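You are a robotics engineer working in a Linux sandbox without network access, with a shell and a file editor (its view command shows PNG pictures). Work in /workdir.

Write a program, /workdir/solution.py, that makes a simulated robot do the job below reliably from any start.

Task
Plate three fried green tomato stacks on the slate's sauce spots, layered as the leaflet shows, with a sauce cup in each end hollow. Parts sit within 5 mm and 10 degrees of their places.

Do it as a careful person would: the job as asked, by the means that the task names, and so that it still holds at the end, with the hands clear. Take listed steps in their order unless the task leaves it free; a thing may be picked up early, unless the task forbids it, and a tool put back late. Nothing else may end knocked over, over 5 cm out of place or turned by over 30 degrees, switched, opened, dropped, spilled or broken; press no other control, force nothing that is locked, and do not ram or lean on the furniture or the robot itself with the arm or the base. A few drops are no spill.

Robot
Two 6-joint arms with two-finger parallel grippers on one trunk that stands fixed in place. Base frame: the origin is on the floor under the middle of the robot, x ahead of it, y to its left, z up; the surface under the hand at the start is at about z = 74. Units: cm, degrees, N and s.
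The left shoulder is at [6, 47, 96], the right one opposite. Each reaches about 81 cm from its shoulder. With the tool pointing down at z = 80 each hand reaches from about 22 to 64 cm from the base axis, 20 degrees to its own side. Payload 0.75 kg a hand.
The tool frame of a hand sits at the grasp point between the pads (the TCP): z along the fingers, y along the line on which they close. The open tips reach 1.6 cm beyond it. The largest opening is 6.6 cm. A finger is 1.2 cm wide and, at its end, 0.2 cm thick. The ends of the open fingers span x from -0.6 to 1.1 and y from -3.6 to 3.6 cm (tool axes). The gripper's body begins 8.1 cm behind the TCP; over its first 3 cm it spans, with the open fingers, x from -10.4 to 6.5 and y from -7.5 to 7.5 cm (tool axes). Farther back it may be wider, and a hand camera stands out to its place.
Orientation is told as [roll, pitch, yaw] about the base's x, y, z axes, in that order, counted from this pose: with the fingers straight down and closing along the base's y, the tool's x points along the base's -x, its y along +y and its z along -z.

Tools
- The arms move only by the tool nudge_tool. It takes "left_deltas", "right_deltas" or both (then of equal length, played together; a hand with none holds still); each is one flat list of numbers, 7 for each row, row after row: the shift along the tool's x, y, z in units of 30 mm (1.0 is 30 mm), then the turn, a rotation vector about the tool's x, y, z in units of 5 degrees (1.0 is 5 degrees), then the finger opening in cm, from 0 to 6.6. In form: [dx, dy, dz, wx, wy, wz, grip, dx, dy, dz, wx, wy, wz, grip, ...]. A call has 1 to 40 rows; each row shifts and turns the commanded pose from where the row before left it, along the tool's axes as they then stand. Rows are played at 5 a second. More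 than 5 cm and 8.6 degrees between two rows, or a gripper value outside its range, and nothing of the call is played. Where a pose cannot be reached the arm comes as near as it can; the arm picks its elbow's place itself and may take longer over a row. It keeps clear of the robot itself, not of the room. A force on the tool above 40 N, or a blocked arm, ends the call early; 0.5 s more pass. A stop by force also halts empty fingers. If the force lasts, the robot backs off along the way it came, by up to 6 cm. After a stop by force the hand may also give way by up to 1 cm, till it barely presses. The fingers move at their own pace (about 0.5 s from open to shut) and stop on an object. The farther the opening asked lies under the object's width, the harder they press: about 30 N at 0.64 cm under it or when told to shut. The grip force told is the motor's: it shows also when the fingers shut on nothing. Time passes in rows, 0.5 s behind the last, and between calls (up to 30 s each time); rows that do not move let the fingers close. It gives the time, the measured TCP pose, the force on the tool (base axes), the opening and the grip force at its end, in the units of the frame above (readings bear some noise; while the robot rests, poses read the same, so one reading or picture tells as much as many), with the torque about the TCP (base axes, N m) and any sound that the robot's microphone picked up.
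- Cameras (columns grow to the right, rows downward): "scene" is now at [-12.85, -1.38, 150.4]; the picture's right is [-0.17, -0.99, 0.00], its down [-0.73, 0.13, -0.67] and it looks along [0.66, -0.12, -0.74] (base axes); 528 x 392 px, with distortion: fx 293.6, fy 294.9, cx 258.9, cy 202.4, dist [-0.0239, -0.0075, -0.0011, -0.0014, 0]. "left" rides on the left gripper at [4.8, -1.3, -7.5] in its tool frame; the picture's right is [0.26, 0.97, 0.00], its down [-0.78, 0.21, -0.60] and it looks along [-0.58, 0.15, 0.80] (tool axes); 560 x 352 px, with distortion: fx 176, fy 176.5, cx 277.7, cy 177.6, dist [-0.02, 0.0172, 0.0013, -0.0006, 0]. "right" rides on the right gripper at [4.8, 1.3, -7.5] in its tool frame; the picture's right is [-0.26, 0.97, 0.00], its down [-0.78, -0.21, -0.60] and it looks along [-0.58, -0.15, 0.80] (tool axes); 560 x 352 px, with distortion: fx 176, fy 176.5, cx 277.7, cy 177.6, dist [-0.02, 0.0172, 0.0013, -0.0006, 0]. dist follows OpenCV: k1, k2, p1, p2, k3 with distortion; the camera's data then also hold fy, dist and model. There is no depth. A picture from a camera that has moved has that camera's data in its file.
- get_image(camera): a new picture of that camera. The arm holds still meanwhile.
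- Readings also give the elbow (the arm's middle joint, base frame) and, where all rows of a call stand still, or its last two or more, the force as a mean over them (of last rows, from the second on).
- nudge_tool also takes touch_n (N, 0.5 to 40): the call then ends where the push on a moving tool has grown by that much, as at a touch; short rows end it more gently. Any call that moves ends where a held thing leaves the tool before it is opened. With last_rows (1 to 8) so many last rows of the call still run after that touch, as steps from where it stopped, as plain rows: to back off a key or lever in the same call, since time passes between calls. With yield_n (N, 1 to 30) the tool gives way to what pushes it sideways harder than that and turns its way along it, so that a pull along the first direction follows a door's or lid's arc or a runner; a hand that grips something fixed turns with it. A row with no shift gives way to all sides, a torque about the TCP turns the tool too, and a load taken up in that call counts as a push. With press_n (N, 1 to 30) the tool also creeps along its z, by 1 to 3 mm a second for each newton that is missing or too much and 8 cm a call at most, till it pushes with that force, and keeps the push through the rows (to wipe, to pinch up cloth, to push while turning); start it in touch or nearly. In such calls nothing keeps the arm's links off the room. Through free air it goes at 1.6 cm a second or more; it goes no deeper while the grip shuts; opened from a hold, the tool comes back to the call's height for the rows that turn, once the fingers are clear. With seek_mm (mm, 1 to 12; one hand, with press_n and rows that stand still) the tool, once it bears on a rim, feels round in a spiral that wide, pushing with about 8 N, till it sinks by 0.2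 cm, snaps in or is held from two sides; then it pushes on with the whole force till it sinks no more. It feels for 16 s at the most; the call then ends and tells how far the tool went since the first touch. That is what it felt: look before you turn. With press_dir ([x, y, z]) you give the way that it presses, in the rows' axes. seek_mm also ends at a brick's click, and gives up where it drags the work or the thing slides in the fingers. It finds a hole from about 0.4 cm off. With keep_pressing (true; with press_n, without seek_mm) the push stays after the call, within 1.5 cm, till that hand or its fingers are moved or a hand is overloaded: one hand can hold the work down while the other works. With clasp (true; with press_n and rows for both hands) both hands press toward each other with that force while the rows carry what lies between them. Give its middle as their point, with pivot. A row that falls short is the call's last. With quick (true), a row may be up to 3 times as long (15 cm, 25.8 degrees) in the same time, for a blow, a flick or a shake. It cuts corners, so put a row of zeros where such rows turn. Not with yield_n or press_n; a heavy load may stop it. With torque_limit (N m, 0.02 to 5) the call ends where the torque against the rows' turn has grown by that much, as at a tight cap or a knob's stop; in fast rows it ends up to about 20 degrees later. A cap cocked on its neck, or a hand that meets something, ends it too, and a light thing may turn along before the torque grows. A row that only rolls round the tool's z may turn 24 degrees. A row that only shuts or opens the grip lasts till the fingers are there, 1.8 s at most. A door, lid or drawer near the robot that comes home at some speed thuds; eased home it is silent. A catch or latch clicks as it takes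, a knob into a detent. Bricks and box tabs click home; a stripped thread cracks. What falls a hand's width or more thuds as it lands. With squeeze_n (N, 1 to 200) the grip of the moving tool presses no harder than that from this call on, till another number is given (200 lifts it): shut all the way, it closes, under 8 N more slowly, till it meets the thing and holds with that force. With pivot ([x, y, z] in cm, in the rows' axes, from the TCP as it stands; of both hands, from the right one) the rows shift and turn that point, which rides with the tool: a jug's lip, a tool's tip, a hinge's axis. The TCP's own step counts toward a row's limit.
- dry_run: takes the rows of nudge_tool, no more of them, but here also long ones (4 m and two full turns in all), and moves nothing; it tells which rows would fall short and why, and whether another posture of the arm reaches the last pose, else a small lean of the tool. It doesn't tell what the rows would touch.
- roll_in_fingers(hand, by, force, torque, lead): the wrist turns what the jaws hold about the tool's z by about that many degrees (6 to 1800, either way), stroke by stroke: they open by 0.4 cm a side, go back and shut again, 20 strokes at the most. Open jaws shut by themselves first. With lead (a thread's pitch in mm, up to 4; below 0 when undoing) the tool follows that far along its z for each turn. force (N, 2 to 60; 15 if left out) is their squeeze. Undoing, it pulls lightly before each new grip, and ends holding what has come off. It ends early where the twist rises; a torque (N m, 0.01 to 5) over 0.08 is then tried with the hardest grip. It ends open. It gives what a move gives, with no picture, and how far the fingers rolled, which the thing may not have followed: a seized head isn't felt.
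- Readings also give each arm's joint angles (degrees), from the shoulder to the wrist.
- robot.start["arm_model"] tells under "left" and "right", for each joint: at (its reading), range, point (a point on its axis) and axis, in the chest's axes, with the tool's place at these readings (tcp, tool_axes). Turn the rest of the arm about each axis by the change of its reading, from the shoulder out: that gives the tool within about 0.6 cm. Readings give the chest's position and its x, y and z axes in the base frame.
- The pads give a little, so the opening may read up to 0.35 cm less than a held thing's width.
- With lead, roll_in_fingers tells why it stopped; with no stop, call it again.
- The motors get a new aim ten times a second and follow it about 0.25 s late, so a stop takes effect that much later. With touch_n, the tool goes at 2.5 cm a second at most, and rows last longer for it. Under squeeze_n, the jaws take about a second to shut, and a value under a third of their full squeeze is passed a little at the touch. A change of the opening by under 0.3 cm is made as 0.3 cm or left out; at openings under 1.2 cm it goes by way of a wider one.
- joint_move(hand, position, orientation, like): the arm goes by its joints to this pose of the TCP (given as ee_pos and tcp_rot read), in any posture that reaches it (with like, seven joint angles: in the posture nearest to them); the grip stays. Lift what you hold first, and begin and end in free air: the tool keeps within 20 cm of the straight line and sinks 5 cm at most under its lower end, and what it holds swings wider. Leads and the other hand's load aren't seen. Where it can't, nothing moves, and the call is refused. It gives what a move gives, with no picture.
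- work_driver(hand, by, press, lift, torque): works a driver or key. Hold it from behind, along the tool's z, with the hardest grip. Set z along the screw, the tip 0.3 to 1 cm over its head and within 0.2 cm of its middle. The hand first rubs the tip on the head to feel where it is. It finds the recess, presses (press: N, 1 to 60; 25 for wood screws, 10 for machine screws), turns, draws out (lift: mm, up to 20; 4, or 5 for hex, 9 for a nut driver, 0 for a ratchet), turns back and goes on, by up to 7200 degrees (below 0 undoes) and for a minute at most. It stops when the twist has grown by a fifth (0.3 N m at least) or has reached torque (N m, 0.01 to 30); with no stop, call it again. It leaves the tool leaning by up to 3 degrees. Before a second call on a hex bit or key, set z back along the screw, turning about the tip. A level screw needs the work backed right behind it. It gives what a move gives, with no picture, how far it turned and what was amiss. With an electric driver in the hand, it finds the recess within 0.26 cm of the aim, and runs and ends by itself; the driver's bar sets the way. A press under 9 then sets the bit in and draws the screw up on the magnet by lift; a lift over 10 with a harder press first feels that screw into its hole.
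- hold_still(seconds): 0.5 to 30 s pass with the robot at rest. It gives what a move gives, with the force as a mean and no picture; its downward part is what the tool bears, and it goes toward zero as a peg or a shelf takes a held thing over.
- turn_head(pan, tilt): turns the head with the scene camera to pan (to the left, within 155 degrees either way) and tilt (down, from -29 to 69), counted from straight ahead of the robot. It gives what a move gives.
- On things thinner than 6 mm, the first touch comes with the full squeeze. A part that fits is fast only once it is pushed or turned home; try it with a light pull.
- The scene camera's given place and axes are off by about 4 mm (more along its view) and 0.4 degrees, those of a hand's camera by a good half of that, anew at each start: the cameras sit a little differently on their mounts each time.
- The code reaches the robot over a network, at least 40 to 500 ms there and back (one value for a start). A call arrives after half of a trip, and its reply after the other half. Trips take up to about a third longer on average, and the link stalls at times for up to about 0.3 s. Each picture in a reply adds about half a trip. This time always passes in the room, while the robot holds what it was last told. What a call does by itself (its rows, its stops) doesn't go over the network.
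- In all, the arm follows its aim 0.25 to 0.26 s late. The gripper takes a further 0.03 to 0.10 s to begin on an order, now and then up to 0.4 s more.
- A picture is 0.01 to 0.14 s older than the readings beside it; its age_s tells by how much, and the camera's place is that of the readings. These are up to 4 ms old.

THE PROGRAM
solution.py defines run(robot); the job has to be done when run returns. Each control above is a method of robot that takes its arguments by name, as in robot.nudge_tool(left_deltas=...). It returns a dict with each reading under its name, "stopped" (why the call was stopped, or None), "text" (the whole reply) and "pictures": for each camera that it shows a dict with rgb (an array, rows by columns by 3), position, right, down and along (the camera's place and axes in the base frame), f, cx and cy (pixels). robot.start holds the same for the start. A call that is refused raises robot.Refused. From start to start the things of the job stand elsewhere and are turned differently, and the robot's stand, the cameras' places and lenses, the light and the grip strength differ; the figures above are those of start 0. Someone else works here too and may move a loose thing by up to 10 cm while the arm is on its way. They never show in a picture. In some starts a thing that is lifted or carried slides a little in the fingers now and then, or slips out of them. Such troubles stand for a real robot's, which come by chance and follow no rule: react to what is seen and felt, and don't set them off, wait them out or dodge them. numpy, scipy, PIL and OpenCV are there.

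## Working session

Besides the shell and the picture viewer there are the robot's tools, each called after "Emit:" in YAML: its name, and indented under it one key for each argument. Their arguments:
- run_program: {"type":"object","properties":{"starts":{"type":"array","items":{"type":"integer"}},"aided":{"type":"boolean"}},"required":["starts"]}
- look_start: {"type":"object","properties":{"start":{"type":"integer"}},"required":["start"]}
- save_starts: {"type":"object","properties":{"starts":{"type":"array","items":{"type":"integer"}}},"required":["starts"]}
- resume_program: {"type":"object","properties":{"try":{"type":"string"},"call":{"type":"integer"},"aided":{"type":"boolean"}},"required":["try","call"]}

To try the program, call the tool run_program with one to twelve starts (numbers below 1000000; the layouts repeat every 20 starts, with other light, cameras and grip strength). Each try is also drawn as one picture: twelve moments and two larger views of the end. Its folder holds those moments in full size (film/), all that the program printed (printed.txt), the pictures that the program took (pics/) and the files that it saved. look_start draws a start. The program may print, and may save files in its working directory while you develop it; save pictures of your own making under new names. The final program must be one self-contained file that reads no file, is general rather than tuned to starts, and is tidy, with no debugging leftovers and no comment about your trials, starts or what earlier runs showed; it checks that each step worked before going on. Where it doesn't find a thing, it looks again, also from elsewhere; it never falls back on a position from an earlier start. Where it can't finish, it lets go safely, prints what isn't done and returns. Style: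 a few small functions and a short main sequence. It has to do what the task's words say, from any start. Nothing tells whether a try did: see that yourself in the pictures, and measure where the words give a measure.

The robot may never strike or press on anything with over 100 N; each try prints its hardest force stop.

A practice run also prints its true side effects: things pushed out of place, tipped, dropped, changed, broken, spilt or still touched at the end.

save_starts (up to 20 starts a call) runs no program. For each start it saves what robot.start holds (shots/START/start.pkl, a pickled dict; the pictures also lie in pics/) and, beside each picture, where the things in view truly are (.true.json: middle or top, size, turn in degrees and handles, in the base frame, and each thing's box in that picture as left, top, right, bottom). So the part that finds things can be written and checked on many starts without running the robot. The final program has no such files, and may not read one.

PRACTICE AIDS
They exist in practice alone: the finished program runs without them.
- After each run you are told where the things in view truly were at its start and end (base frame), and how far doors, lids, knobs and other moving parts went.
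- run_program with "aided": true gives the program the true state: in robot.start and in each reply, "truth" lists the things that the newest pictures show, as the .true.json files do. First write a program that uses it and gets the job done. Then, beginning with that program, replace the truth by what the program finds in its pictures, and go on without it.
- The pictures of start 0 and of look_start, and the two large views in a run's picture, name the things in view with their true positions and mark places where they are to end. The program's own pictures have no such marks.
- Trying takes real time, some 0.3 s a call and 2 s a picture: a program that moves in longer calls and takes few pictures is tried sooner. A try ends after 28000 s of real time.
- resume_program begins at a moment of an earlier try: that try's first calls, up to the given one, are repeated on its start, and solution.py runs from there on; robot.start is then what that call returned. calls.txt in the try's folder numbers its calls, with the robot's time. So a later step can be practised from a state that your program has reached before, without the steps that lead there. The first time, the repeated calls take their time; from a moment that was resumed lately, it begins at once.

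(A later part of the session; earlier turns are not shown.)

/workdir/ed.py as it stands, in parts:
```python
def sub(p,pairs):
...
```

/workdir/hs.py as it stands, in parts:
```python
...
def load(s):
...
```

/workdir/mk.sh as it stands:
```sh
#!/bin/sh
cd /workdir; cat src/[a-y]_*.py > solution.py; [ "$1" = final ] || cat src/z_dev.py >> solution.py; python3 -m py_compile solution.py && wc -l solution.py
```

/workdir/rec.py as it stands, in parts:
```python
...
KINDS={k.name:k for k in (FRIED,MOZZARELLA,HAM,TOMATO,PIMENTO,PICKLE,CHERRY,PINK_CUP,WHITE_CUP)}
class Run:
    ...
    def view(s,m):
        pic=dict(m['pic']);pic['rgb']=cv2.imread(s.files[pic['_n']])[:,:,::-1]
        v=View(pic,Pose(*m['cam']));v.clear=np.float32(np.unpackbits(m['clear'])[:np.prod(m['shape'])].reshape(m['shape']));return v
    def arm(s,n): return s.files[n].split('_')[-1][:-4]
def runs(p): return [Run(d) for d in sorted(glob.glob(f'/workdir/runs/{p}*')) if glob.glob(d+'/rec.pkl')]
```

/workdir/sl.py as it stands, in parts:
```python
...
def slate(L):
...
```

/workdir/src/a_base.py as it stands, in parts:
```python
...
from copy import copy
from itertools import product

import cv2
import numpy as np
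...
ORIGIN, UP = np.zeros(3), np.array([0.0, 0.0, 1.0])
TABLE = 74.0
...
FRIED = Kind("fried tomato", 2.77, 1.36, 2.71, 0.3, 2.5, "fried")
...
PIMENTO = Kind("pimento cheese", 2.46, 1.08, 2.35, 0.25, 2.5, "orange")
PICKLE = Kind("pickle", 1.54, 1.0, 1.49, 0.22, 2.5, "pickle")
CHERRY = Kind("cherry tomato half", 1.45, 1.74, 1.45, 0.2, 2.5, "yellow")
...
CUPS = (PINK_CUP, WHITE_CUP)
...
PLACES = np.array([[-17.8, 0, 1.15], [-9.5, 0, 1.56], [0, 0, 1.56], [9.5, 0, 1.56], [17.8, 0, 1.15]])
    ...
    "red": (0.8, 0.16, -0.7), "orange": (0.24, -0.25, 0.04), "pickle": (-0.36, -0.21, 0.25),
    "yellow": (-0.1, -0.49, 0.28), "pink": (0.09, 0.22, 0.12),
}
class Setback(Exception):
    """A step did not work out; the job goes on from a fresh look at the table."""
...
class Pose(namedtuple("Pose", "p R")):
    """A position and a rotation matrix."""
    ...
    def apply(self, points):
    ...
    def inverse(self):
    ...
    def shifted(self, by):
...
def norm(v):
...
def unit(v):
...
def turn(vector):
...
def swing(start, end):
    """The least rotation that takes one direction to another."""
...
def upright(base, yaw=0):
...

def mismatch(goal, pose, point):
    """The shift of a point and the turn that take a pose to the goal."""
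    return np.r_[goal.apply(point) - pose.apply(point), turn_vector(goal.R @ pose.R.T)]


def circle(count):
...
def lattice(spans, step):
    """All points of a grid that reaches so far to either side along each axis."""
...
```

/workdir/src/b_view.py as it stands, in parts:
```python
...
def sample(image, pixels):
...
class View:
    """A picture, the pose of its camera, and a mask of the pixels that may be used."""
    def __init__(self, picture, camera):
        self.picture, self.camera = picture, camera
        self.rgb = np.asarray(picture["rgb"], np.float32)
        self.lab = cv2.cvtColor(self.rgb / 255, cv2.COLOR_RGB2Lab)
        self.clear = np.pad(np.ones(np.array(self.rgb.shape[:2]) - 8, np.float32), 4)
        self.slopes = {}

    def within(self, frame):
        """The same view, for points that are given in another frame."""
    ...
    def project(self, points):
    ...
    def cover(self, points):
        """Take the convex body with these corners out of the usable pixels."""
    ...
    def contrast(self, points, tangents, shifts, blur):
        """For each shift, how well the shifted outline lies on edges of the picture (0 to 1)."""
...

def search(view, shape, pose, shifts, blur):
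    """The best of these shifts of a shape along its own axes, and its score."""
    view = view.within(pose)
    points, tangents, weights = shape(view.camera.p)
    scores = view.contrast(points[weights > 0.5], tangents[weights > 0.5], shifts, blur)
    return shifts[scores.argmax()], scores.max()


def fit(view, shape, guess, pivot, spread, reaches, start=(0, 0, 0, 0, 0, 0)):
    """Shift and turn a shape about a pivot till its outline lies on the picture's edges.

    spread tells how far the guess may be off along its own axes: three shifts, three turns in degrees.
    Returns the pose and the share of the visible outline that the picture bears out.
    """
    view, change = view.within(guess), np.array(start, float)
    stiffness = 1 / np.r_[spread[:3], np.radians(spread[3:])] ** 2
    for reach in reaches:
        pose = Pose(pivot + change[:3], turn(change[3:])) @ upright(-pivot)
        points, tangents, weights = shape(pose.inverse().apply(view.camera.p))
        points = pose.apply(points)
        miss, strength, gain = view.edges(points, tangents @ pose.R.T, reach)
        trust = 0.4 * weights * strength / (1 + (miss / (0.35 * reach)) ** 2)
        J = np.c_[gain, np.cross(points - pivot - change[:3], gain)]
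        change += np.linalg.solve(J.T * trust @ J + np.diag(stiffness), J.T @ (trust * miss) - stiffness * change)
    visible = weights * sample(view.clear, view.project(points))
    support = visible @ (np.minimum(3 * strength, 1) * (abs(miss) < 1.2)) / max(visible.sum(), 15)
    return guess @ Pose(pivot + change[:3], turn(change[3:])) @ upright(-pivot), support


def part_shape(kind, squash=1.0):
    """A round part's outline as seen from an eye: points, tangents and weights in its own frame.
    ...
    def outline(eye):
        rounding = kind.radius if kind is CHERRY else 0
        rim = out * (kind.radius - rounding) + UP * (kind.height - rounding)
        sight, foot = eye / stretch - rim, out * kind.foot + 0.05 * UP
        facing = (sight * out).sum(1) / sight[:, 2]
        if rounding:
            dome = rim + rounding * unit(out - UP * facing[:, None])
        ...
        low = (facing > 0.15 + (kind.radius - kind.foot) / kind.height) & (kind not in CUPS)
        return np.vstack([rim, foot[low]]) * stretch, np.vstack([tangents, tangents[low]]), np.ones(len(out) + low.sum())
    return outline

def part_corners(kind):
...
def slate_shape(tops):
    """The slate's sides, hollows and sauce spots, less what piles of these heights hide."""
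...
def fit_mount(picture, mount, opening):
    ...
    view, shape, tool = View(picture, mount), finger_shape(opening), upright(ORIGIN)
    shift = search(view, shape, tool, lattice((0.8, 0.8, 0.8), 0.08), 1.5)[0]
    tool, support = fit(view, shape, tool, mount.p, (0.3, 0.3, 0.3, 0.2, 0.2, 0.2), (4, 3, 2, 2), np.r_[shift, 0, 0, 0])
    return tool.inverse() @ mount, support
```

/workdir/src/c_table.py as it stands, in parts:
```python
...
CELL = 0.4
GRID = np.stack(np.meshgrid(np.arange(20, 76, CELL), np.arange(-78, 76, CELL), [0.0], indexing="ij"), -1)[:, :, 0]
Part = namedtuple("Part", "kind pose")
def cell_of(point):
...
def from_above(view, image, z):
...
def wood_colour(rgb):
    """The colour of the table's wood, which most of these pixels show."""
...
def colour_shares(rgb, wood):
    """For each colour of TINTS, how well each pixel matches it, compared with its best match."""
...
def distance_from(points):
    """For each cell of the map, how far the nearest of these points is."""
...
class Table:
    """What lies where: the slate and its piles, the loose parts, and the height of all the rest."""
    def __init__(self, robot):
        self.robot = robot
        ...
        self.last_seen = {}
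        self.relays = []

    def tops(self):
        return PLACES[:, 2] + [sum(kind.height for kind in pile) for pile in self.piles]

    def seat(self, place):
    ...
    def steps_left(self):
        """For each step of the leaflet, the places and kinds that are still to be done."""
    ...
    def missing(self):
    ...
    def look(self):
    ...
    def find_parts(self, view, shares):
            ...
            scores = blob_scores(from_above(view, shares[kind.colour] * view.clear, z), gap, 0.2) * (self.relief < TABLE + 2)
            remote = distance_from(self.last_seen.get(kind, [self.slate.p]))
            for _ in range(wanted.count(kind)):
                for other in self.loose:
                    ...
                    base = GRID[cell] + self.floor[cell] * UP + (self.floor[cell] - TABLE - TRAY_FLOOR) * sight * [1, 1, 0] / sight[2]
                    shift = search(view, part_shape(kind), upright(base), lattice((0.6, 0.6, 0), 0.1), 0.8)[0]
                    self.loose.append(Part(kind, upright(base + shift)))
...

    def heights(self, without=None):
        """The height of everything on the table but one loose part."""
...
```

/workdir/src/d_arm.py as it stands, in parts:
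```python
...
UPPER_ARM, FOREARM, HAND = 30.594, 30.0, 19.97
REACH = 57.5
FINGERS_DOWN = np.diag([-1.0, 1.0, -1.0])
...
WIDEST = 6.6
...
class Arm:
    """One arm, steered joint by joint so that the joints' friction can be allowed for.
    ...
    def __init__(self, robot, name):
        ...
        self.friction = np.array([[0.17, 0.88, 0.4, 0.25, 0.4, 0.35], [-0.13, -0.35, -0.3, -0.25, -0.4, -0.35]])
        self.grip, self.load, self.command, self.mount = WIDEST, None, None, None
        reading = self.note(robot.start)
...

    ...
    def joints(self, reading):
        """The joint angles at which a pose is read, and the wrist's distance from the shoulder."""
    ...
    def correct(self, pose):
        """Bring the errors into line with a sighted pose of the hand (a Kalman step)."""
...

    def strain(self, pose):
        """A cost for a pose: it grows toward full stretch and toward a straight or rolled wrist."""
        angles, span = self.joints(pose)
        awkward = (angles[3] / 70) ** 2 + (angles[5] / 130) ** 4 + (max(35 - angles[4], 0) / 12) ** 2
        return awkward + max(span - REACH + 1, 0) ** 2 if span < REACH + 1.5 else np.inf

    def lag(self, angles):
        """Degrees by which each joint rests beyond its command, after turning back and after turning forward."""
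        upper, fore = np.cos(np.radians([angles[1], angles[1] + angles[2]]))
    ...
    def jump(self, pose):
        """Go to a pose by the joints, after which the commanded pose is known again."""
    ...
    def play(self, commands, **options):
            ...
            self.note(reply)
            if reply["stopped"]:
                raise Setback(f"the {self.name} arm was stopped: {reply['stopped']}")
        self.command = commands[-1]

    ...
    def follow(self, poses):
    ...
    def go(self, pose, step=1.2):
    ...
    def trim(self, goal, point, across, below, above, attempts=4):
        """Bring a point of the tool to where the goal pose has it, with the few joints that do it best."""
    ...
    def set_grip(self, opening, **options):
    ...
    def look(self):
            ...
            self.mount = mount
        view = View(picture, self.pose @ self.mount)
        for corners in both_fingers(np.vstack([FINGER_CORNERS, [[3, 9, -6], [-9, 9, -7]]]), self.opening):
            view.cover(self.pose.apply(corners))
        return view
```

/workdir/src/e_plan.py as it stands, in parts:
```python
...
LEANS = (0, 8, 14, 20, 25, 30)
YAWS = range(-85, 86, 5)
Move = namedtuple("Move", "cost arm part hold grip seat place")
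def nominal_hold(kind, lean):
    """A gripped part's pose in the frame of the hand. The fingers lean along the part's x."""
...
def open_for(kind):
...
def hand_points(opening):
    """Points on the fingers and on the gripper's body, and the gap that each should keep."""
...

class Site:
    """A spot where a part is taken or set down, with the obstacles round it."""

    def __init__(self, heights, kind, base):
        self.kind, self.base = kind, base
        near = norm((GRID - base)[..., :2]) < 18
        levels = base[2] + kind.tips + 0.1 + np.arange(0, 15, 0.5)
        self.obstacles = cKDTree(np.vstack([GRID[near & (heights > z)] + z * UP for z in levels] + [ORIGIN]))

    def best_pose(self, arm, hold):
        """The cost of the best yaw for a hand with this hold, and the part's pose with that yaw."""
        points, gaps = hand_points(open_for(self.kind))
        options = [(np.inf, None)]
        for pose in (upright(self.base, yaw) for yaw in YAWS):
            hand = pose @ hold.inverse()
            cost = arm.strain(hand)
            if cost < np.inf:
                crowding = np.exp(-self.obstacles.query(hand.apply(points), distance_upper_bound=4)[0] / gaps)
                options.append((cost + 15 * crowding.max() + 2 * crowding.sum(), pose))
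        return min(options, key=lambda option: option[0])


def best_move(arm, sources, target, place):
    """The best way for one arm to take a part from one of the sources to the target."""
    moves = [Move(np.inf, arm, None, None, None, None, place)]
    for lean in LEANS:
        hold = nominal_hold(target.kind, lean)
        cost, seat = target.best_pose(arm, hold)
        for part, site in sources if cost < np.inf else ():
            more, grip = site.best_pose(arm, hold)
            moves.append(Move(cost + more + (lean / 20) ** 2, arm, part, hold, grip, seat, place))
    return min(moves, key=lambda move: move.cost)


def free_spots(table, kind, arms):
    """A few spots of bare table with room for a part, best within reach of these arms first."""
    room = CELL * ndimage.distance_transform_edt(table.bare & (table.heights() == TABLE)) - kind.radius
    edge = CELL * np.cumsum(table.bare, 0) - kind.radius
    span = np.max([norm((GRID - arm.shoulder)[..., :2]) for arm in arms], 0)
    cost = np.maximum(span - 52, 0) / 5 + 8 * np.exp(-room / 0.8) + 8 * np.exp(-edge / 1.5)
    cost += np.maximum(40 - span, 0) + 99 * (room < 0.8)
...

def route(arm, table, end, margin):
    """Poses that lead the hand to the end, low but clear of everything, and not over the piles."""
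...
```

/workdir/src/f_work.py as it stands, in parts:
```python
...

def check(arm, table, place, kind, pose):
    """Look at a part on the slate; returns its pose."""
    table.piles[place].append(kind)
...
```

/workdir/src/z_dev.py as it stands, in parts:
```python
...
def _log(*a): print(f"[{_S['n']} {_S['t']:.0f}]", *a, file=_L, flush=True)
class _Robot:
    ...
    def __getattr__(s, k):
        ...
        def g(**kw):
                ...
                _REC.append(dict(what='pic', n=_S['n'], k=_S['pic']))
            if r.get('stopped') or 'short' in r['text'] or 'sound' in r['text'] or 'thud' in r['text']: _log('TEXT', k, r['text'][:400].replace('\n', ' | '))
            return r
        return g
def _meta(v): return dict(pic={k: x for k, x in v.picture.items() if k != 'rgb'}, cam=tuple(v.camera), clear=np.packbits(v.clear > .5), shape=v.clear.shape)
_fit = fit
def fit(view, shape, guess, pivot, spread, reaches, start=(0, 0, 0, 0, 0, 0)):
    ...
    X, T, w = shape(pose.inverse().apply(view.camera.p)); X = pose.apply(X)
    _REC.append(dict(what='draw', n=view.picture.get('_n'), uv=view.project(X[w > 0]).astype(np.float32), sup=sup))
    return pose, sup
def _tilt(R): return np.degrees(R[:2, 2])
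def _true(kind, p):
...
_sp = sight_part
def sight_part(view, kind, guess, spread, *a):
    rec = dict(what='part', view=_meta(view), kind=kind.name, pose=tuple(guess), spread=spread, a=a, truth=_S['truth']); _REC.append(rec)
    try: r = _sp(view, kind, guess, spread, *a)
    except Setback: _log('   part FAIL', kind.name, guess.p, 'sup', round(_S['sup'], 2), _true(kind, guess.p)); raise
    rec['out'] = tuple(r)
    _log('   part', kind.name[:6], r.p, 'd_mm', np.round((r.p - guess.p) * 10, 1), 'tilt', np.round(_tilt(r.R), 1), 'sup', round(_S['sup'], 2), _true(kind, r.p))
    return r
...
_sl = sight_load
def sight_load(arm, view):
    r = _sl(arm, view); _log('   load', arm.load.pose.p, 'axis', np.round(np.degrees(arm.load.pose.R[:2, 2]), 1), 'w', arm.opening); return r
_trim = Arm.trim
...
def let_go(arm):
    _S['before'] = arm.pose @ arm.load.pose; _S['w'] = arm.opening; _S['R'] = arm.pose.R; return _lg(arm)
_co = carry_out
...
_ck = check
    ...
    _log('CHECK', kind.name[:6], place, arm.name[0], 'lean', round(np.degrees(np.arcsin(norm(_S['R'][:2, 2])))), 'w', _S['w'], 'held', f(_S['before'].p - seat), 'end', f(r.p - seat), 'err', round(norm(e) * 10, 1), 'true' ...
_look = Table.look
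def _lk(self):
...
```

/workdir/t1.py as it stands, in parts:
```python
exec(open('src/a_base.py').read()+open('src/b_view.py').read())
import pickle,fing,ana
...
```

View /workdir/v/z.png

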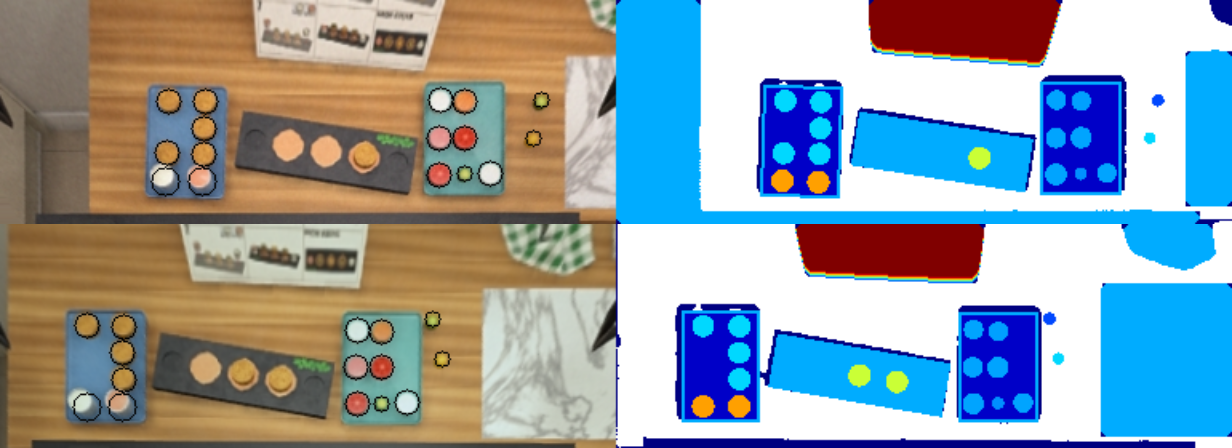

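```bash
cd /workdir && python3 - <<'E'
from ed import sub
sub('a_base.py',[('"pickle", 1.54,','"pickle", 1.55,'),('"yellow": (-0.1, -0.49, 0.28)','"yellow": (-0.08, -0.55, 0.28)'),
('''def mismatch(''','''def turned(pose, pivot, vector):
    """A pose turned about a point, both given in its own frame."""
    return pose @ Pose(pivot, turn(vector)) @ upright(-pivot)


def tilt_of(pose):
    return np.degrees(np.arccos(min(pose.R[2, 2], 1)))


def mismatch(''')])
sub('b_view.py',[
(('def search','def fit('),'''def search(view, shape, pose, shifts, blur, count=1):
    """The few best of these shifts of a shape along its own axes, each with its score."""
    view, best = view.within(pose), []
    points, tangents, weights = shape(view.camera.p)
    scores = view.contrast(points[weights > 0.5], tangents[weights > 0.5], shifts, blur)
    while len(best) < count and scores.max() >= 0:
        best.append((scores.max(), shifts[scores.argmax()]))
        scores[norm(shifts - best[-1][1]) < 0.4] = -1
    return best


'''),
('''        pose = Pose(pivot + change[:3], turn(change[3:])) @ upright(-pivot)
''','''        pose = turned(upright(change[:3]), pivot, change[3:])
'''),
('guess @ Pose(pivot + change[:3], turn(change[3:])) @ upright(-pivot), support','turned(guess @ upright(change[:3]), pivot, change[3:]), support'),
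('''        return np.vstack([rim, foot[low]]) * stretch, np.vstack([tangents, tangents[low]]), np.ones(len(out) + low.sum())
''','''        flesh = slice(0, len(out) * (kind is PICKLE), 2)
        points = np.vstack([rim, foot[low], rim[flesh] * [0.78, 0.78, 1]])
        return points * stretch, np.vstack([tangents, tangents[low], tangents[flesh]]), np.ones(len(points))
'''),
('0.08), 1.5)[0]','0.08), 1.5)[0][1]'),
('self.picture, self.camera = picture, camera','self.picture, self.camera, self.wood = picture, camera, None'),
])
sub('c_table.py',[('0.1), 0.8)[0]','0.1), 0.8)[0][1]'),
('''        self.relays = []
''','''        self.relays = []
        self.lost = None
        self.failed_grips = []
        self.empty_spots = []
'''),
('''            remote = distance_from(self.last_seen.get(kind, [self.slate.p]))
''','''            scores[self.near_piles(2.8)] = 0
            for spot in (spot.pose.p for spot in self.empty_spots if spot.kind is kind):
                scores[norm((GRID - spot)[..., :2]) < 2.5] -= 0.3
            remote = distance_from(self.last_seen.get(kind, [self.slate.p]))
'''),
(('    def heights(','\n\n\n') if False else ('    def heights(',None),'''    def near_piles(self, distance):
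        gaps = [norm((GRID - self.seat(place))[..., :2]) for place, pile in enumerate(self.piles) if pile]
        return np.min(gaps + [np.full(GRID.shape[:2], np.inf)], 0) < distance

    def heights(self, without=()):
        """The height of everything on the table but some of the loose parts."""
        heights = self.relief.copy()
        columns = [(part.pose.p, part.kind.radius, part.kind.height) for part in self.loose
                   if not any(part is other for other in without)]
        columns += [(self.seat(place) - layer * UP, kind.radius, 0) for place, pile in enumerate(self.piles)
                    for kind, layer in zip(pile[::-1], np.cumsum([0] + [kind.height for kind in pile[::-1]]))]
        for base, radius, height in columns:
            under = norm((GRID - base)[..., :2]) < radius
            heights[under] = np.maximum(heights[under], base[2] + height)
        return heights


''')])
sub('d_arm.py',[
(('    def strain','    def lag'),'''    def strain(self, pose):
        """A cost for a pose: it grows toward full stretch, the robot's body and a straight or rolled wrist."""
        angles, span = self.joints(pose)
        room = min(REACH - span, pose.p[0] - BODY_FRONT - 2 * abs(pose.R[0, 1]) - 8 * max(pose.R[0, 2], 0))
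        awkward = (angles[3] / 70) ** 2 + (angles[5] / 130) ** 4 + (max(35 - angles[4], 0) / 12) ** 2
        return awkward + max(1 - room, 0) ** 2 if room > -1.5 else np.inf

'''),('REACH = 57.5','REACH, BODY_FRONT = 57.5, 26.0'),
('''            if reply["stopped"]:
                raise Setback(f"the {self.name} arm was stopped: {reply['stopped']}")
''','''            if reply["stopped"] or "out of reach" in reply["text"]:
                raise Setback(f"the {self.name} arm was stopped: {reply['stopped'] or 'out of reach'}")
'''),
('self.grip, self.load, self.command, self.mount = WIDEST, None, None, None','self.grip, self.load, self.command, self.mount, self.wood = WIDEST, None, None, None, None'),
('''        view = View(picture, self.pose @ self.mount)
''','''        view = View(picture, self.pose @ self.mount)
        view.wood = self.wood
''')])
sub('e_plan.py',[(('class Site','def route'),'''class Site:
    """A spot where a part is taken or set down, with the obstacles round it."""

    def __init__(self, table, part):
        self.part, self.heights, self.failed = part, table.heights([part]), table.failed_grips
        near = norm((GRID - part.pose.p)[..., :2]) < 18
        levels = part.pose.p[2] + part.kind.tips + 0.1 + np.arange(0, 15, 0.5)
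        self.obstacles = cKDTree(np.vstack([GRID[near & (self.heights > z)] + z * UP for z in levels] + [ORIGIN]))

    def best_pose(self, arm, hold):
        """The cost of the best yaw for a hand with this hold, and the part's pose with that yaw."""
        points, gaps = hand_points(open_for(self.part.kind))
        options = [(np.inf, None)]
        for pose in (self.part.pose @ upright(ORIGIN, yaw) for yaw in YAWS):
            hand = pose @ hold.inverse()
            cost, placed = arm.strain(hand), hand.apply(points)
            if cost < np.inf:
                crowding = np.exp(-self.obstacles.query(placed, distance_upper_bound=4)[0] / gaps)
                cost += 15 * crowding.max() + 2 * crowding.sum()
                cost += 15 * max((self.heights[cell_of(placed)] - placed[:, 2]).max(), 0)
                cost += 3 * sum(norm(pose.p - grip.p) < 2 and pose.R[:, 1] @ grip.R[:, 1] > 0.95 for grip in self.failed)
                options.append((cost, pose))
        return min(options, key=itemgetter(0))


def best_move(arm, sources, target, place):
    """The best way for one arm to take a part from one of the sources to the target."""
    moves = [Move(np.inf, arm, None, None, None, None, place)]
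    for lean in LEANS:
        hold = nominal_hold(target.part.kind, lean)
        cost, seat = target.best_pose(arm, hold)
        for source in sources if cost < np.inf else ():
            more, grip = source.best_pose(arm, hold)
            moves.append(Move(cost + more + (lean / 20) ** 2, arm, source.part, hold, grip, seat, place))
    return min(moves, key=itemgetter(0))


def free_spots(table, kind, arms):
    """A few spots of bare table with room for a part, best within reach of these arms first."""
    room = CELL * ndimage.distance_transform_edt(table.bare & (table.heights() == TABLE)) - kind.radius
    edge = CELL * np.cumsum(table.bare, 0) - kind.radius
    span = np.max([norm((GRID - arm.shoulder)[..., :2]) for arm in arms], 0)
    cost = np.maximum(span - 52, 0) / 5 + 8 * np.exp(-room / 0.8) + 8 * np.exp(-edge / 1.5)
    cost += np.maximum(40 - span, 0) + np.maximum(BODY_FRONT + 2.5 - GRID[..., 0], 0) ** 2 + 99 * (room < 0.8)
    for _ in range(3):
        cell = np.unravel_index(cost.argmin(), cost.shape)
        if cost[cell] < 99:
            yield Site(table, Part(kind, upright(GRID[cell] + TABLE * UP)))
        cost[norm(GRID - GRID[cell]) < 4] += 99


def plan(table, arms, parts, place):
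    """The next move of one of these parts toward a place: straight there, or to where an arm takes it anew."""
    kind, sources = parts[0].kind, [Site(table, part) for part in parts]
    target = Site(table, Part(kind, upright(table.seat(place))))
    best = min((best_move(arm, sources, target, place) for arm in arms), key=itemgetter(0))
    handed_over = any(norm(part.pose.p - spot) < 2 for part in parts for spot in table.relays)
    if best.cost > (1000 if handed_over else 8):
        for spot, (giver, taker) in product(free_spots(table, kind, arms), (arms, arms[::-1])):
            onward = best_move(taker, [spot], target, place)
            if onward.cost < best.cost:
                first = best_move(giver, sources, spot, None)
                best = min(best, first._replace(cost=first.cost + onward.cost + 3), key=itemgetter(0))
    if best.part is None:
        raise Setback(f"the {kind.name} or its place is out of reach")
    return best


''')])
sub('a_base.py',[('from itertools import product\n','from itertools import product\nfrom operator import itemgetter\n')])
open('src/f_work.py','w').write('''# ---------------------------------------------------------------- sighting with the hand cameras

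def sight_slate(arm, table, view, tops, span=1.5, yaws=(0,)):
    """Correct the hand's pose by where its camera sees the slate, with piles of these heights."""
    whole, pivot = slate_shape(tops), table.slate.inverse().apply(arm.pose.p)

    def shape(eye):
        points, tangents, weights = whole(eye)
        return points, tangents, weights * (norm(points - eye) < 32)

    starts = [(score, [*shift, *yaw * UP]) for yaw in np.radians(yaws) for score, shift in
              search(view, shape, turned(table.slate, pivot, yaw * UP), lattice((span, span, 0), 0.25), 2.0)]
    seen, support = fit(view, shape, table.slate, pivot, (1, 1, 0.6, 2, 2, 4), (10, 8, 6, 4, 3, 2, 2), max(starts)[1])
    if support < 0.75:
        raise Setback("the slate is not where it was")
    arm.correct(table.slate @ seen.inverse() @ arm.pose)
    view.camera = arm.pose @ arm.mount


def colour_match(view, kind, pose, shifts):
    """For each shift of a part, how much of its top shows the right colour."""
    face = 0.6 * kind.radius * circle(8) + UP * kind.height * (0.9 if kind is CHERRY or kind in CUPS else 1)
    pixels = view.within(pose).project(face + shifts[:, None])
    return colour_shares(sample(view.rgb, pixels), view.wood)[kind.colour].mean(1)


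def sight_part(view, kind, guess, spread, squash=1.0, ground=None):
    """A part's pose as a hand camera sees it, within three distances and two tilts of a guess."""
    shape, top, step = part_shape(kind, squash), kind.height * UP, 0.15 if spread[0] < 4 else 0.3
    across = lattice((*spread[:2], 0), step)
    match = colour_match(view, kind, guess, across)
    across = across[match >= 0.5 * match.max()]
    rays = top + across - view.within(guess).camera.p
    shifts = (across + lattice(spread[2:3], step)[:, None] * rays / abs(rays[:, 2:])).reshape(-1, 3)
    if ground is not None:
        shifts = shifts[guess.apply(shifts)[:, 2] > ground[cell_of(guess.apply(shifts))] - 0.6]
    starts, options = [], [(-1, guess, 0)]
    for tilt in np.radians(lattice((*spread[3:], 0), 15)) if len(shifts) and match.max() > 0.2 else ():
        tilted = turned(guess, top, tilt)
        found = search(view, shape, tilted, shifts @ turn(tilt), 10 * step, 4)
        starts += [(score - 0.1 * norm(tilt), [*turn(tilt) @ shift, *tilt]) for score, shift in found]
    for start in [start for _, start in sorted(starts)[::-1][:12]] + [np.zeros(6)] * (ground is None):
        pose, support = fit(view, shape, guess, top, (*spread, 0.01), (4, 3, 2, 2, 2), start)
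        change = guess.inverse() @ pose
        if colour_match(view, kind, pose, ORIGIN[None])[0] > 0.2:
            options.append((support - 0.08 * norm(change.p / spread[:3]) - 0.002 * tilt_of(change), pose, support))
    _, pose, support = max(options, key=itemgetter(0))
    if support < 0.55:
        raise Setback(f"the {kind.name} is not where it was expected")
    return pose


def sight_lying(view, kind, guess, span, depth):
    """The pose of a part that lies free; one that looks nearly level is level."""
    slack = 1.5 + 0.2 * tilt_of(guess)
    return levelled(kind, sight_part(view, kind, guess, (span, span, depth, slack, slack)))


def levelled(kind, pose):
    if tilt_of(pose) > 6:
        return pose
    return Pose(pose.apply(kind.height * UP) - kind.height * UP, swing(pose.R[:, 2], UP) @ pose.R)


def sight_load(arm, view):
    """Check that the part is still held and mask it. Returns how it now sits in the fingers.

    The outline tells little of the distance from the camera, so that stays nearly as it was at the grip.
    """
    kind, gripped = arm.load.kind, arm.pose @ arm.load.pose
    if arm.opening < 1.4 * kind.radius:
        raise Setback(f"the {kind.name} is not in the fingers")
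    squash = 1 if kind in CUPS else min((arm.opening + 0.08) / (2 * kind.radius), 1)
    seen = sight_part(view, kind, gripped, (0.9, 0.1, 0.6, 1, 3), squash)
    view.cover(seen.apply(part_corners(kind)))
    ray = unit(seen.apply(kind.height * UP) - view.camera.p)
    away = mismatch(seen, gripped, kind.height * UP)[:3] @ ray
    return arm.pose.inverse() @ seen.shifted(-np.clip(0.7 * away, -0.25, 0.25) * ray)


def overlook(arms, table, point):
    """Bring the hand that does it best over a point, to look at it from above."""
    site = Site(table, Part(FRIED, upright(point + 8 * UP)))
    holds = [nominal_hold(FRIED, lean) for lean in LEANS[1:]]
    _, pose, arm, hold = min(((*site.best_pose(arm, hold), arm, hold) for arm in arms for hold in holds), key=itemgetter(0))
    if pose is None:
        raise Setback("no hand gets there for a look")
    arm.follow(route(arm, table, pose @ hold.inverse(), 4))
    return arm


def calibrate(arm, table):
    """Find how the hand lies off its readings and how its camera sees colours, over the slate's nearer end."""
    overlook([arm], table, min((table.seat(place) for place in (1, 3)), key=lambda p: norm(p - arm.shoulder)))
    view = arm.look()
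    sight_slate(arm, table, view, table.tops(), 3, range(-9, 10, 3))
    wood = table.bare & (from_above(view, view.clear, TABLE) > 0.9) & (norm((GRID - view.camera.p)[..., :2]) < 28)
    arm.wood = SHADE * wood_colour(from_above(view, view.rgb, TABLE)[wood])
    park(arm, table)


def hunt(arms, table, kind, point):
    """Search with a hand camera round a point for a part that may lie on anything, at any tilt.

    Returns a list with the part, which then stands in the map too, or an empty one.
    """
    ground = table.heights(table.loose)
    near = ground[(norm((GRID - point)[..., :2]) < 6) & (ground < TABLE + 9)]
    low, high = near.min() - 0.5, near.max() + 1.8
    guess = upright(np.r_[point[:2], (low + high) / 2])
    arm = overlook(arms, table, guess.p)
    try:
        pose = levelled(kind, sight_part(arm.look(), kind, guess, (6, 6, (high - low) / 2, 45, 45), ground=ground))
    except Setback:
        table.empty_spots.append(Part(kind, guess))
        return []
    finally:
        park(arm, table)
    table.loose = [part for part in table.loose if part.kind is not kind or norm((part.pose.p - pose.p)[:2]) > 2.5]
    table.loose.append(Part(kind, pose))
    return table.loose[-1:]


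# ---------------------------------------------------------------- taking and placing

SHADE = 0.78
LET_GO = 0.1


def park(arm, table):
    """Take the hand to its own side, out of the head camera's view."""
    hold = arm.load.pose if arm.load else nominal_hold(FRIED, 0)
    rest = upright([30, 56 * arm.side, 97], -40 * arm.side * bool(arm.load)) @ hold.inverse()
    if norm(arm.pose.p - rest.p) > 4 or arm.command is None:
        if arm.command is not None:
            arm.follow(route(arm, table, rest, 3))
        arm.jump(rest)


def withdraw(arm, table):
    """From wherever a step left the hand: straight up, open if it holds nothing, and out of the way."""
    if arm.pose.p[2] < 90:
        (arm.jump if arm.command is None else arm.go)(arm.pose.shifted([max(29 - arm.pose.p[0], 0), 0, 2.5]))
    if arm.load and arm.opening < 0.5:
        arm.load = None
    if not arm.load:
        arm.grip = WIDEST
    park(arm, table)


def pick(arm, table, kind, pose, hold):
    """Close in on a part by sight, grip it gently and lift it."""
    def hand_over(height):
        return pose @ upright(height * UP) @ hold.inverse()

    clear = kind.height - kind.tips
    arm.grip = open_for(kind)
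    arm.follow(route(arm, table, hand_over(clear + 4), 3))
    pose = sight_lying(arm.look(), kind, pose, 2.5, 0.6)
    for _ in range(3):
        arm.go(hand_over(clear + 0.8))
        pose = sight_lying(arm.look(), kind, pose, 0.9, 0.3)
        if norm(hand_over(clear + 0.8).p - arm.pose.p) < 0.9:
            break
    arm.trim(hand_over(clear + 0.5), hold.p, 0.15, 0.3, 0.6)
    arm.go(hand_over(0.1), 0.7)
    arm.trim(hand_over(0), hold.p, 0.2, 0.15, 0.2, 2)
    held = arm.pose.inverse() @ pose
    if norm(held.p - hold.p) > 0.6 * clear:
        raise Setback(f"the fingers do not get round the {kind.name}")
    arm.load = Part(kind, Pose(held.p * [1, 0, 1], hold.R))
    arm.set_grip(0, squeeze_n=kind.squeeze)
    arm.go(arm.pose.shifted((clear + 1.5) * UP))
    sight_load(arm, arm.look())


def let_go(arm):
    kind, arm.load = arm.load.kind, None
    arm.set_grip(open_for(kind))
    arm.go(arm.pose.shifted((kind.height - kind.tips + 1.5) * UP))


def set_down(arm, table, seat):
    """Lay the held part on a free spot of the table."""
    kind, hold = arm.load
    arm.follow(route(arm, table, seat.shifted(2 * UP) @ hold.inverse(), 1.8))
    goal = seat.shifted(LET_GO * UP) @ hold.inverse()
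    arm.go(goal, 0.7)
    arm.trim(goal, hold.p, 0.8, 0.3, 0.1, 2)
    let_go(arm)
    table.relays.append(seat.p)
    table.last_seen[kind] = [part.pose.p for part in table.loose if part.kind is kind] + [seat.p]


def put(arm, table, seat):
    """Carry the held part over its seat on the slate, lower it by sight and let go."""
    arm.follow(route(arm, table, seat.shifted(2.2 * UP) @ arm.load.pose.inverse(), 1.8))
    for slack in np.linspace(0.13, 0.3, 8):
        view = arm.look()
        hold = sight_load(arm, view)
        sight_slate(arm, table, view, table.tops())
        goal, miss = seat.shifted(LET_GO * UP) @ hold.inverse(), arm.pose.apply(hold.p) - seat.p
        if norm(miss[:2]) < slack and miss[2] < LET_GO + slack:
            return let_go(arm)
        if norm(miss[:2]) > 0.6 or miss[2] > 1.3:
            arm.go(goal.shifted(0.6 * UP))
        else:
            arm.trim(goal.shifted(0.35 * UP), hold.p, 0.7 * slack, 0.25, 0.5)
            arm.trim(goal, hold.p, 0.8 * slack, 0.15, 0.12, 3)
    raise Setback(f"the {arm.load.kind.name} does not get to its place")


def check(arm, table, kind, seat, place):
    """The pose of the part just placed."""
    view = arm.look()
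    sight_slate(arm, table, view, table.tops() + kind.height * np.eye(len(PLACES))[place])
    return sight_lying(view, kind, seat, 0.9, 0.15)


def carry_out(move, table):
    """Move a part; on the slate, take it up again till it sits well."""
    arm, kind, pose = move.arm, move.part.kind, move.grip
    table.loose = [part for part in table.loose if part is not move.part]
    for tolerance in (0.27, 0.33, 0.4):
        pick(arm, table, kind, pose, move.hold)
        if move.place is None:
            return set_down(arm, table, move.seat)
        put(arm, table, move.seat)
        pose = check(arm, table, kind, move.seat, move.place)
        if norm((pose.p - move.seat.p)[:2]) < tolerance and tilt_of(pose) < 1:
            return table.piles[move.place].append(kind)
    raise Setback(f"the {kind.name} does not stay in its place")


def set_aside(arm, table):
    """Free a hand that still holds a part after a setback."""
    options = [spot.best_pose(arm, arm.load.pose) for spot in free_spots(table, arm.load.kind, [arm])]
    _, seat = min(options + [(np.inf, None)], key=itemgetter(0))
    if seat is None:
        raise Setback(f"there is no room to lay the {arm.load.kind.name} down")
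    kind = arm.load.kind
    set_down(arm, table, seat)
    table.lost = (kind, seat.p)


def next_place(table):
    """The place to fill next: within the leaflet's current step, the one farthest from the supply."""
    todo = [item for item in next(filter(None, table.steps_left())) if not table.lost or item[1] is table.lost[0]]
    side = 1 if todo[0][1] in (FRIED, *CUPS) else -1
    return min(todo, key=lambda item: side * table.seat(item[0])[1])


def find(arms, table, kind):
    """The parts of a kind to choose from: one that went astray first, then those on the map."""
    lost, table.lost = table.lost, None
    parts = lost and hunt(arms, table, *lost) or [part for part in table.loose if part.kind is kind]
    spots = [table.seat(place) for place in (1, 2, 3)] + list(table.last_seen.get(kind, [])[::400])
    for spot in spots if not parts else ():
        parts = parts or hunt(arms, table, kind, spot)
    if not parts:
        raise Setback(f"no {kind.name} is to be found")
    return parts


def advance(table, arms):
    """Look at the table and take the job one move further."""
    for arm in arms:
        withdraw(arm, table)
    table.look()
    for arm in arms:
        if arm.load:
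            return set_aside(arm, table)
        if arm.wood is None:
            calibrate(arm, table)
    place, kind = next_place(table)
    move = plan(table, arms, find(arms, table, kind), place)
    try:
        carry_out(move, table)
    except Setback:
        table.lost = (kind, move.arm.pose.apply(move.hold.p))
        table.failed_grips.append(move.grip)
        raise


def run(robot):
    table, arms = Table(robot), [Arm(robot, "left"), Arm(robot, "right")]
    robot.turn_head(pan=0, tilt=50)
    setbacks = 0
    while table.missing() and setbacks < 8:
        try:
            advance(table, arms)
        except (Setback, robot.Refused) as setback:
            print("Setback:", setback)
            setbacks += 1
    for arm in arms:
        withdraw(arm, table)
    print("Not done:" if table.missing() else "Done.", *(f"{kind.name} at place {place};" for place, kind in table.missing()[:2]))


''')
sub('z_dev.py',[
("def sight_part(view, kind, guess, spread, *a):","def sight_part(view, kind, guess, spread, *a, **k):"),
("a=a, truth=_S['truth']); _REC.append(rec)\n    try: r = _sp(view, kind, guess, spread, *a)","a=a, k={x: np.float32(y) for x, y in k.items()}, truth=_S['truth']); _REC.append(rec); _S['fits'] = []\n    try: r = _sp(view, kind, guess, spread, *a, **k)"),
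("""    except Setback: _log('   part FAIL', kind.name, guess.p, 'sup', round(_S['sup'], 2), _true(kind, guess.p)); raise
    rec['out'] = tuple(r)
""","""    except Setback: _log('   part FAIL', kind.name, guess.p, 'sup', np.array([f[1] for f in _S['fits']]), _true(kind, guess.p)); _REC.extend(f[2] for f in _S['fits'][-1:]); raise
    finally: fits, _S['fits'] = _S['fits'], None
    rec['out'] = tuple(r); _, _S['sup'], d = [f for f in fits if f[0] is r][0]; _REC.append(d)
"""),
("""    _REC.append(dict(what='draw', n=view.picture.get('_n'), uv=view.project(X[w > 0]).astype(np.float32), sup=sup))
""","""    d = dict(what='draw', n=view.picture.get('_n'), uv=view.project(X[w > 0]).astype(np.float32), sup=sup)
    if _S.get('fits') is None: _REC.append(d)
    else: _S['fits'].append((pose, sup, d))
"""),
("shape=v.clear.shape)","shape=v.clear.shape, wood=v.wood)"),
("""    r = _sl(arm, view); _log('   load', arm.load.pose.p, 'axis', np.round(np.degrees(arm.load.pose.R[:2, 2]), 1), 'w', arm.opening); return r""",
"""    r = _S['hold'] = _sl(arm, view); d = arm.load.pose.inverse() @ r; _log('   load', 'SLID' * int(norm(d.p) > .35 or tilt_of(d) > 6), np.round(d.p * 10, 1), 'axis', np.round(np.degrees(d.R[:2, 2]), 1), 'w', arm.opening); return r"""),
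("arm.pose @ arm.load.pose; _S['w']","arm.pose @ _S['hold']; _S['w']"),
("def check(arm, table, place, kind, pose):\n    r = _ck(arm, table, place, kind, pose)","def check(arm, table, kind, pose, place):\n    r = _ck(arm, table, kind, pose, place)"),
("r['text'][:400].replace('\\n', ' | '))","r.get('stopped'), {k: v for k, v in r.items() if 'sound' in k or 'reach' in k or 'heard' in k})"),
("_look = Table.look","""_hunt = hunt
def hunt(arms, table, kind, point):
    r = _hunt(arms, table, kind, point); _log('HUNT', kind.name, point, '->', *[(p.pose.p, round(tilt_of(p.pose))) for p in r]); return r
_look = Table.look"""),
])
s=open('rec.py').read().replace(".reshape(m['shape']));return v",".reshape(m['shape']));v.wood=m.get('wood');return v");open('rec.py','w').write(s)
E
./mk.sh; cat > r1.py <<'E'
from rec import *
from collections import defaultdict
D=defaultdict(list);t0=time.time()
for run in runs(sys.argv[1]):
    wood={}
    for r in run.R:
        if r['what']=='slate':
            a=run.arm(r['view']['pic']['_n'])
            if a not in wood:
                v=run.view(r['view']);top=from_above(v,v.rgb,TABLE);ok=(from_above(v,v.clear,TABLE)>.9)&(norm((GRID-v.camera.p)[...,:2])<25)&(GRID[...,0]>27)
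                wood[a]=wood_colour(top[ok])*SHADE
        if r['what']=='part':
            v=run.view(r['view']);k=KINDS[r['kind']];n=r['view']['pic']['_n'];v.wood=wood[run.arm(n)]
            try:p=sight_part(v,k,Pose(*r['pose']),(0.9,0.1,0.6,1,3) if r['a'] else r['spread'],*([1] if k in CUPS else r['a']))
            except Setback:print(run.d[-2:],n,k.name,'FAIL','out' in r);continue
            D[k.name].append(colour_match(v,k,p,ORIGIN[None])[0])
            if 'out' not in r or norm(p.p-r['out'][0])>.25:print(run.d[-2:],n,k.name,bool(r['a']),p.p-r['pose'][0],r['out'][0]-r['pose'][0] if 'out' in r else None)
print({k:(round(float(min(d)),2),round(float(np.mean(d)),2)) for k,d in D.items()},(time.time()-t0)/sum(map(len,D.values())))
E
python3 r1.py 012; python3 t2.py | awk '{print $1,$2,$(NF-2),$(NF-1),$NF}' | head -44 | tr '\n' ';' | cut -c1-1500
```

```text
1231 solution.py
t0 182 mozzarella FAIL False
t0 187 mozzarella FAIL False
t0 192 mozzarella FAIL False
t0 197 mozzarella FAIL False
t0 202 mozzarella FAIL False
t0 207 mozzarella FAIL False
t0 212 mozzarella FAIL False
t2 349 fried tomato True [-0.01  0.    0.01] [-0.41  0.14  0.15]
t2 356 fried tomato True [-0.03  0.05  0.05] [-0.32  0.06  0.05]
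t2 360 fried tomato True [ 0.09 -0.03 -0.07] [-0.18 -0.02 -0.06]
t2 380 fried tomato True [ 0.   -0.01 -0.01] None
t2 387 fried tomato FAIL False
t2 393 fried tomato FAIL False
t2 399 fried tomato FAIL False
t2 405 fried tomato FAIL False
t2 411 fried tomato FAIL False
t2 417 fried tomato FAIL False
t2 423 fried tomato FAIL False
t9 230 red tomato FAIL False
t9 393 pickle False [-0.11 -0.    0.5 ] [ 0.05 -0.06  0.15]
t9 463 white sauce cup True [ 0.03  0.12 -0.04] [-0.03 -0.12  0.1 ]
t9 468 white sauce cup True [ 0.06  0.16 -0.09] [-0.02 -0.09  0.07]
t9 472 white sauce cup True [ 0.07  0.16 -0.15] [-0.02 -0.09  0.02]
t9 493 pink sauce cup True [ 0.02 -0.08 -0.05] [-0.09  0.12  0.09]
t9 495 pink sauce cup True [ 0.05 -0.09 -0.12] [-0.07  0.12  0.05]
t9 499 pink sauce cup True [ 0.08 -0.11 -0.07] [-0.05  0.12  0.12]
{'fried tomato': (0.89, 0.99), 'mozzarella': (1.0, 1.0), 'ham': (1.0, 1.0), 'red tomato': (0.5, 0.78), 'pimento cheese': (0.36, 0.77), 'pickle': (0.27, 0.65), 'cherry tomato half': (0.27, 0.38), 'white sauce cup': (1.0, 1.0), 'pink sauce cup': (0.89, 0.96)} 0.04924954464716941
006_start0 17 cups 9.0 0.9;006_start9 17 cups 9.0 0.7;006_start11 17 cups 9.1 0.7;006_start8 17 cups 9.1 0.7;0 17 cups 9.0 0.7;1 17 cups 9.1 0.7;2 17 cups 9.0 0.7;3 17 cups 9.1 0.7;4 17 cups 8.9 0.6;5 17 cups 9.0 0.7;6 17 cups 9.2 0.7;7 17 cups 9.2 0.7;8 17 cups 9.2 0.7;9 17 cups 9.0 0.7;10 17 cups 9.0 0.7;11 17 cups 9.1 0.7;12 17 cups 8.9 0.7;13 17 cups 9.2 0.7;14 17 cups 9.2 0.7;15 17 cups 8.8 0.7;16 17 cups 9.1 0.7;17 17 cups 9.2 0.7;18 17 cups 9.1 0.7;19 17 cups 8.9 0.7;20 17 cups 9.1 0.7;21 17 cups 9.0 0.7;22 17 cups 9.1 0.7;23 17 cups 9.0 0.7;24 17 cups 9.1 0.7;25 17 cups 9.1 0.7;26 17 cups 9.0 0.7;27 17 cups 9.1 0.8;28 17 cups 9.2 0.7;29 17 cups 9.3 0.7;30 17 cups 9.0 0.7;31 17 cups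 9.0 0.7;32 17 cups 9.0 0.7;33 17 cups 9.2 0.7;34 17 cups 9.1 0.7;35 17 cups 9.0 0.7;36 17 cups 9.1 0.7;37 17 cups 9.1 0.7;38 17 cups 9.0 0.7;39 17 cups 9.1 0.7;
```

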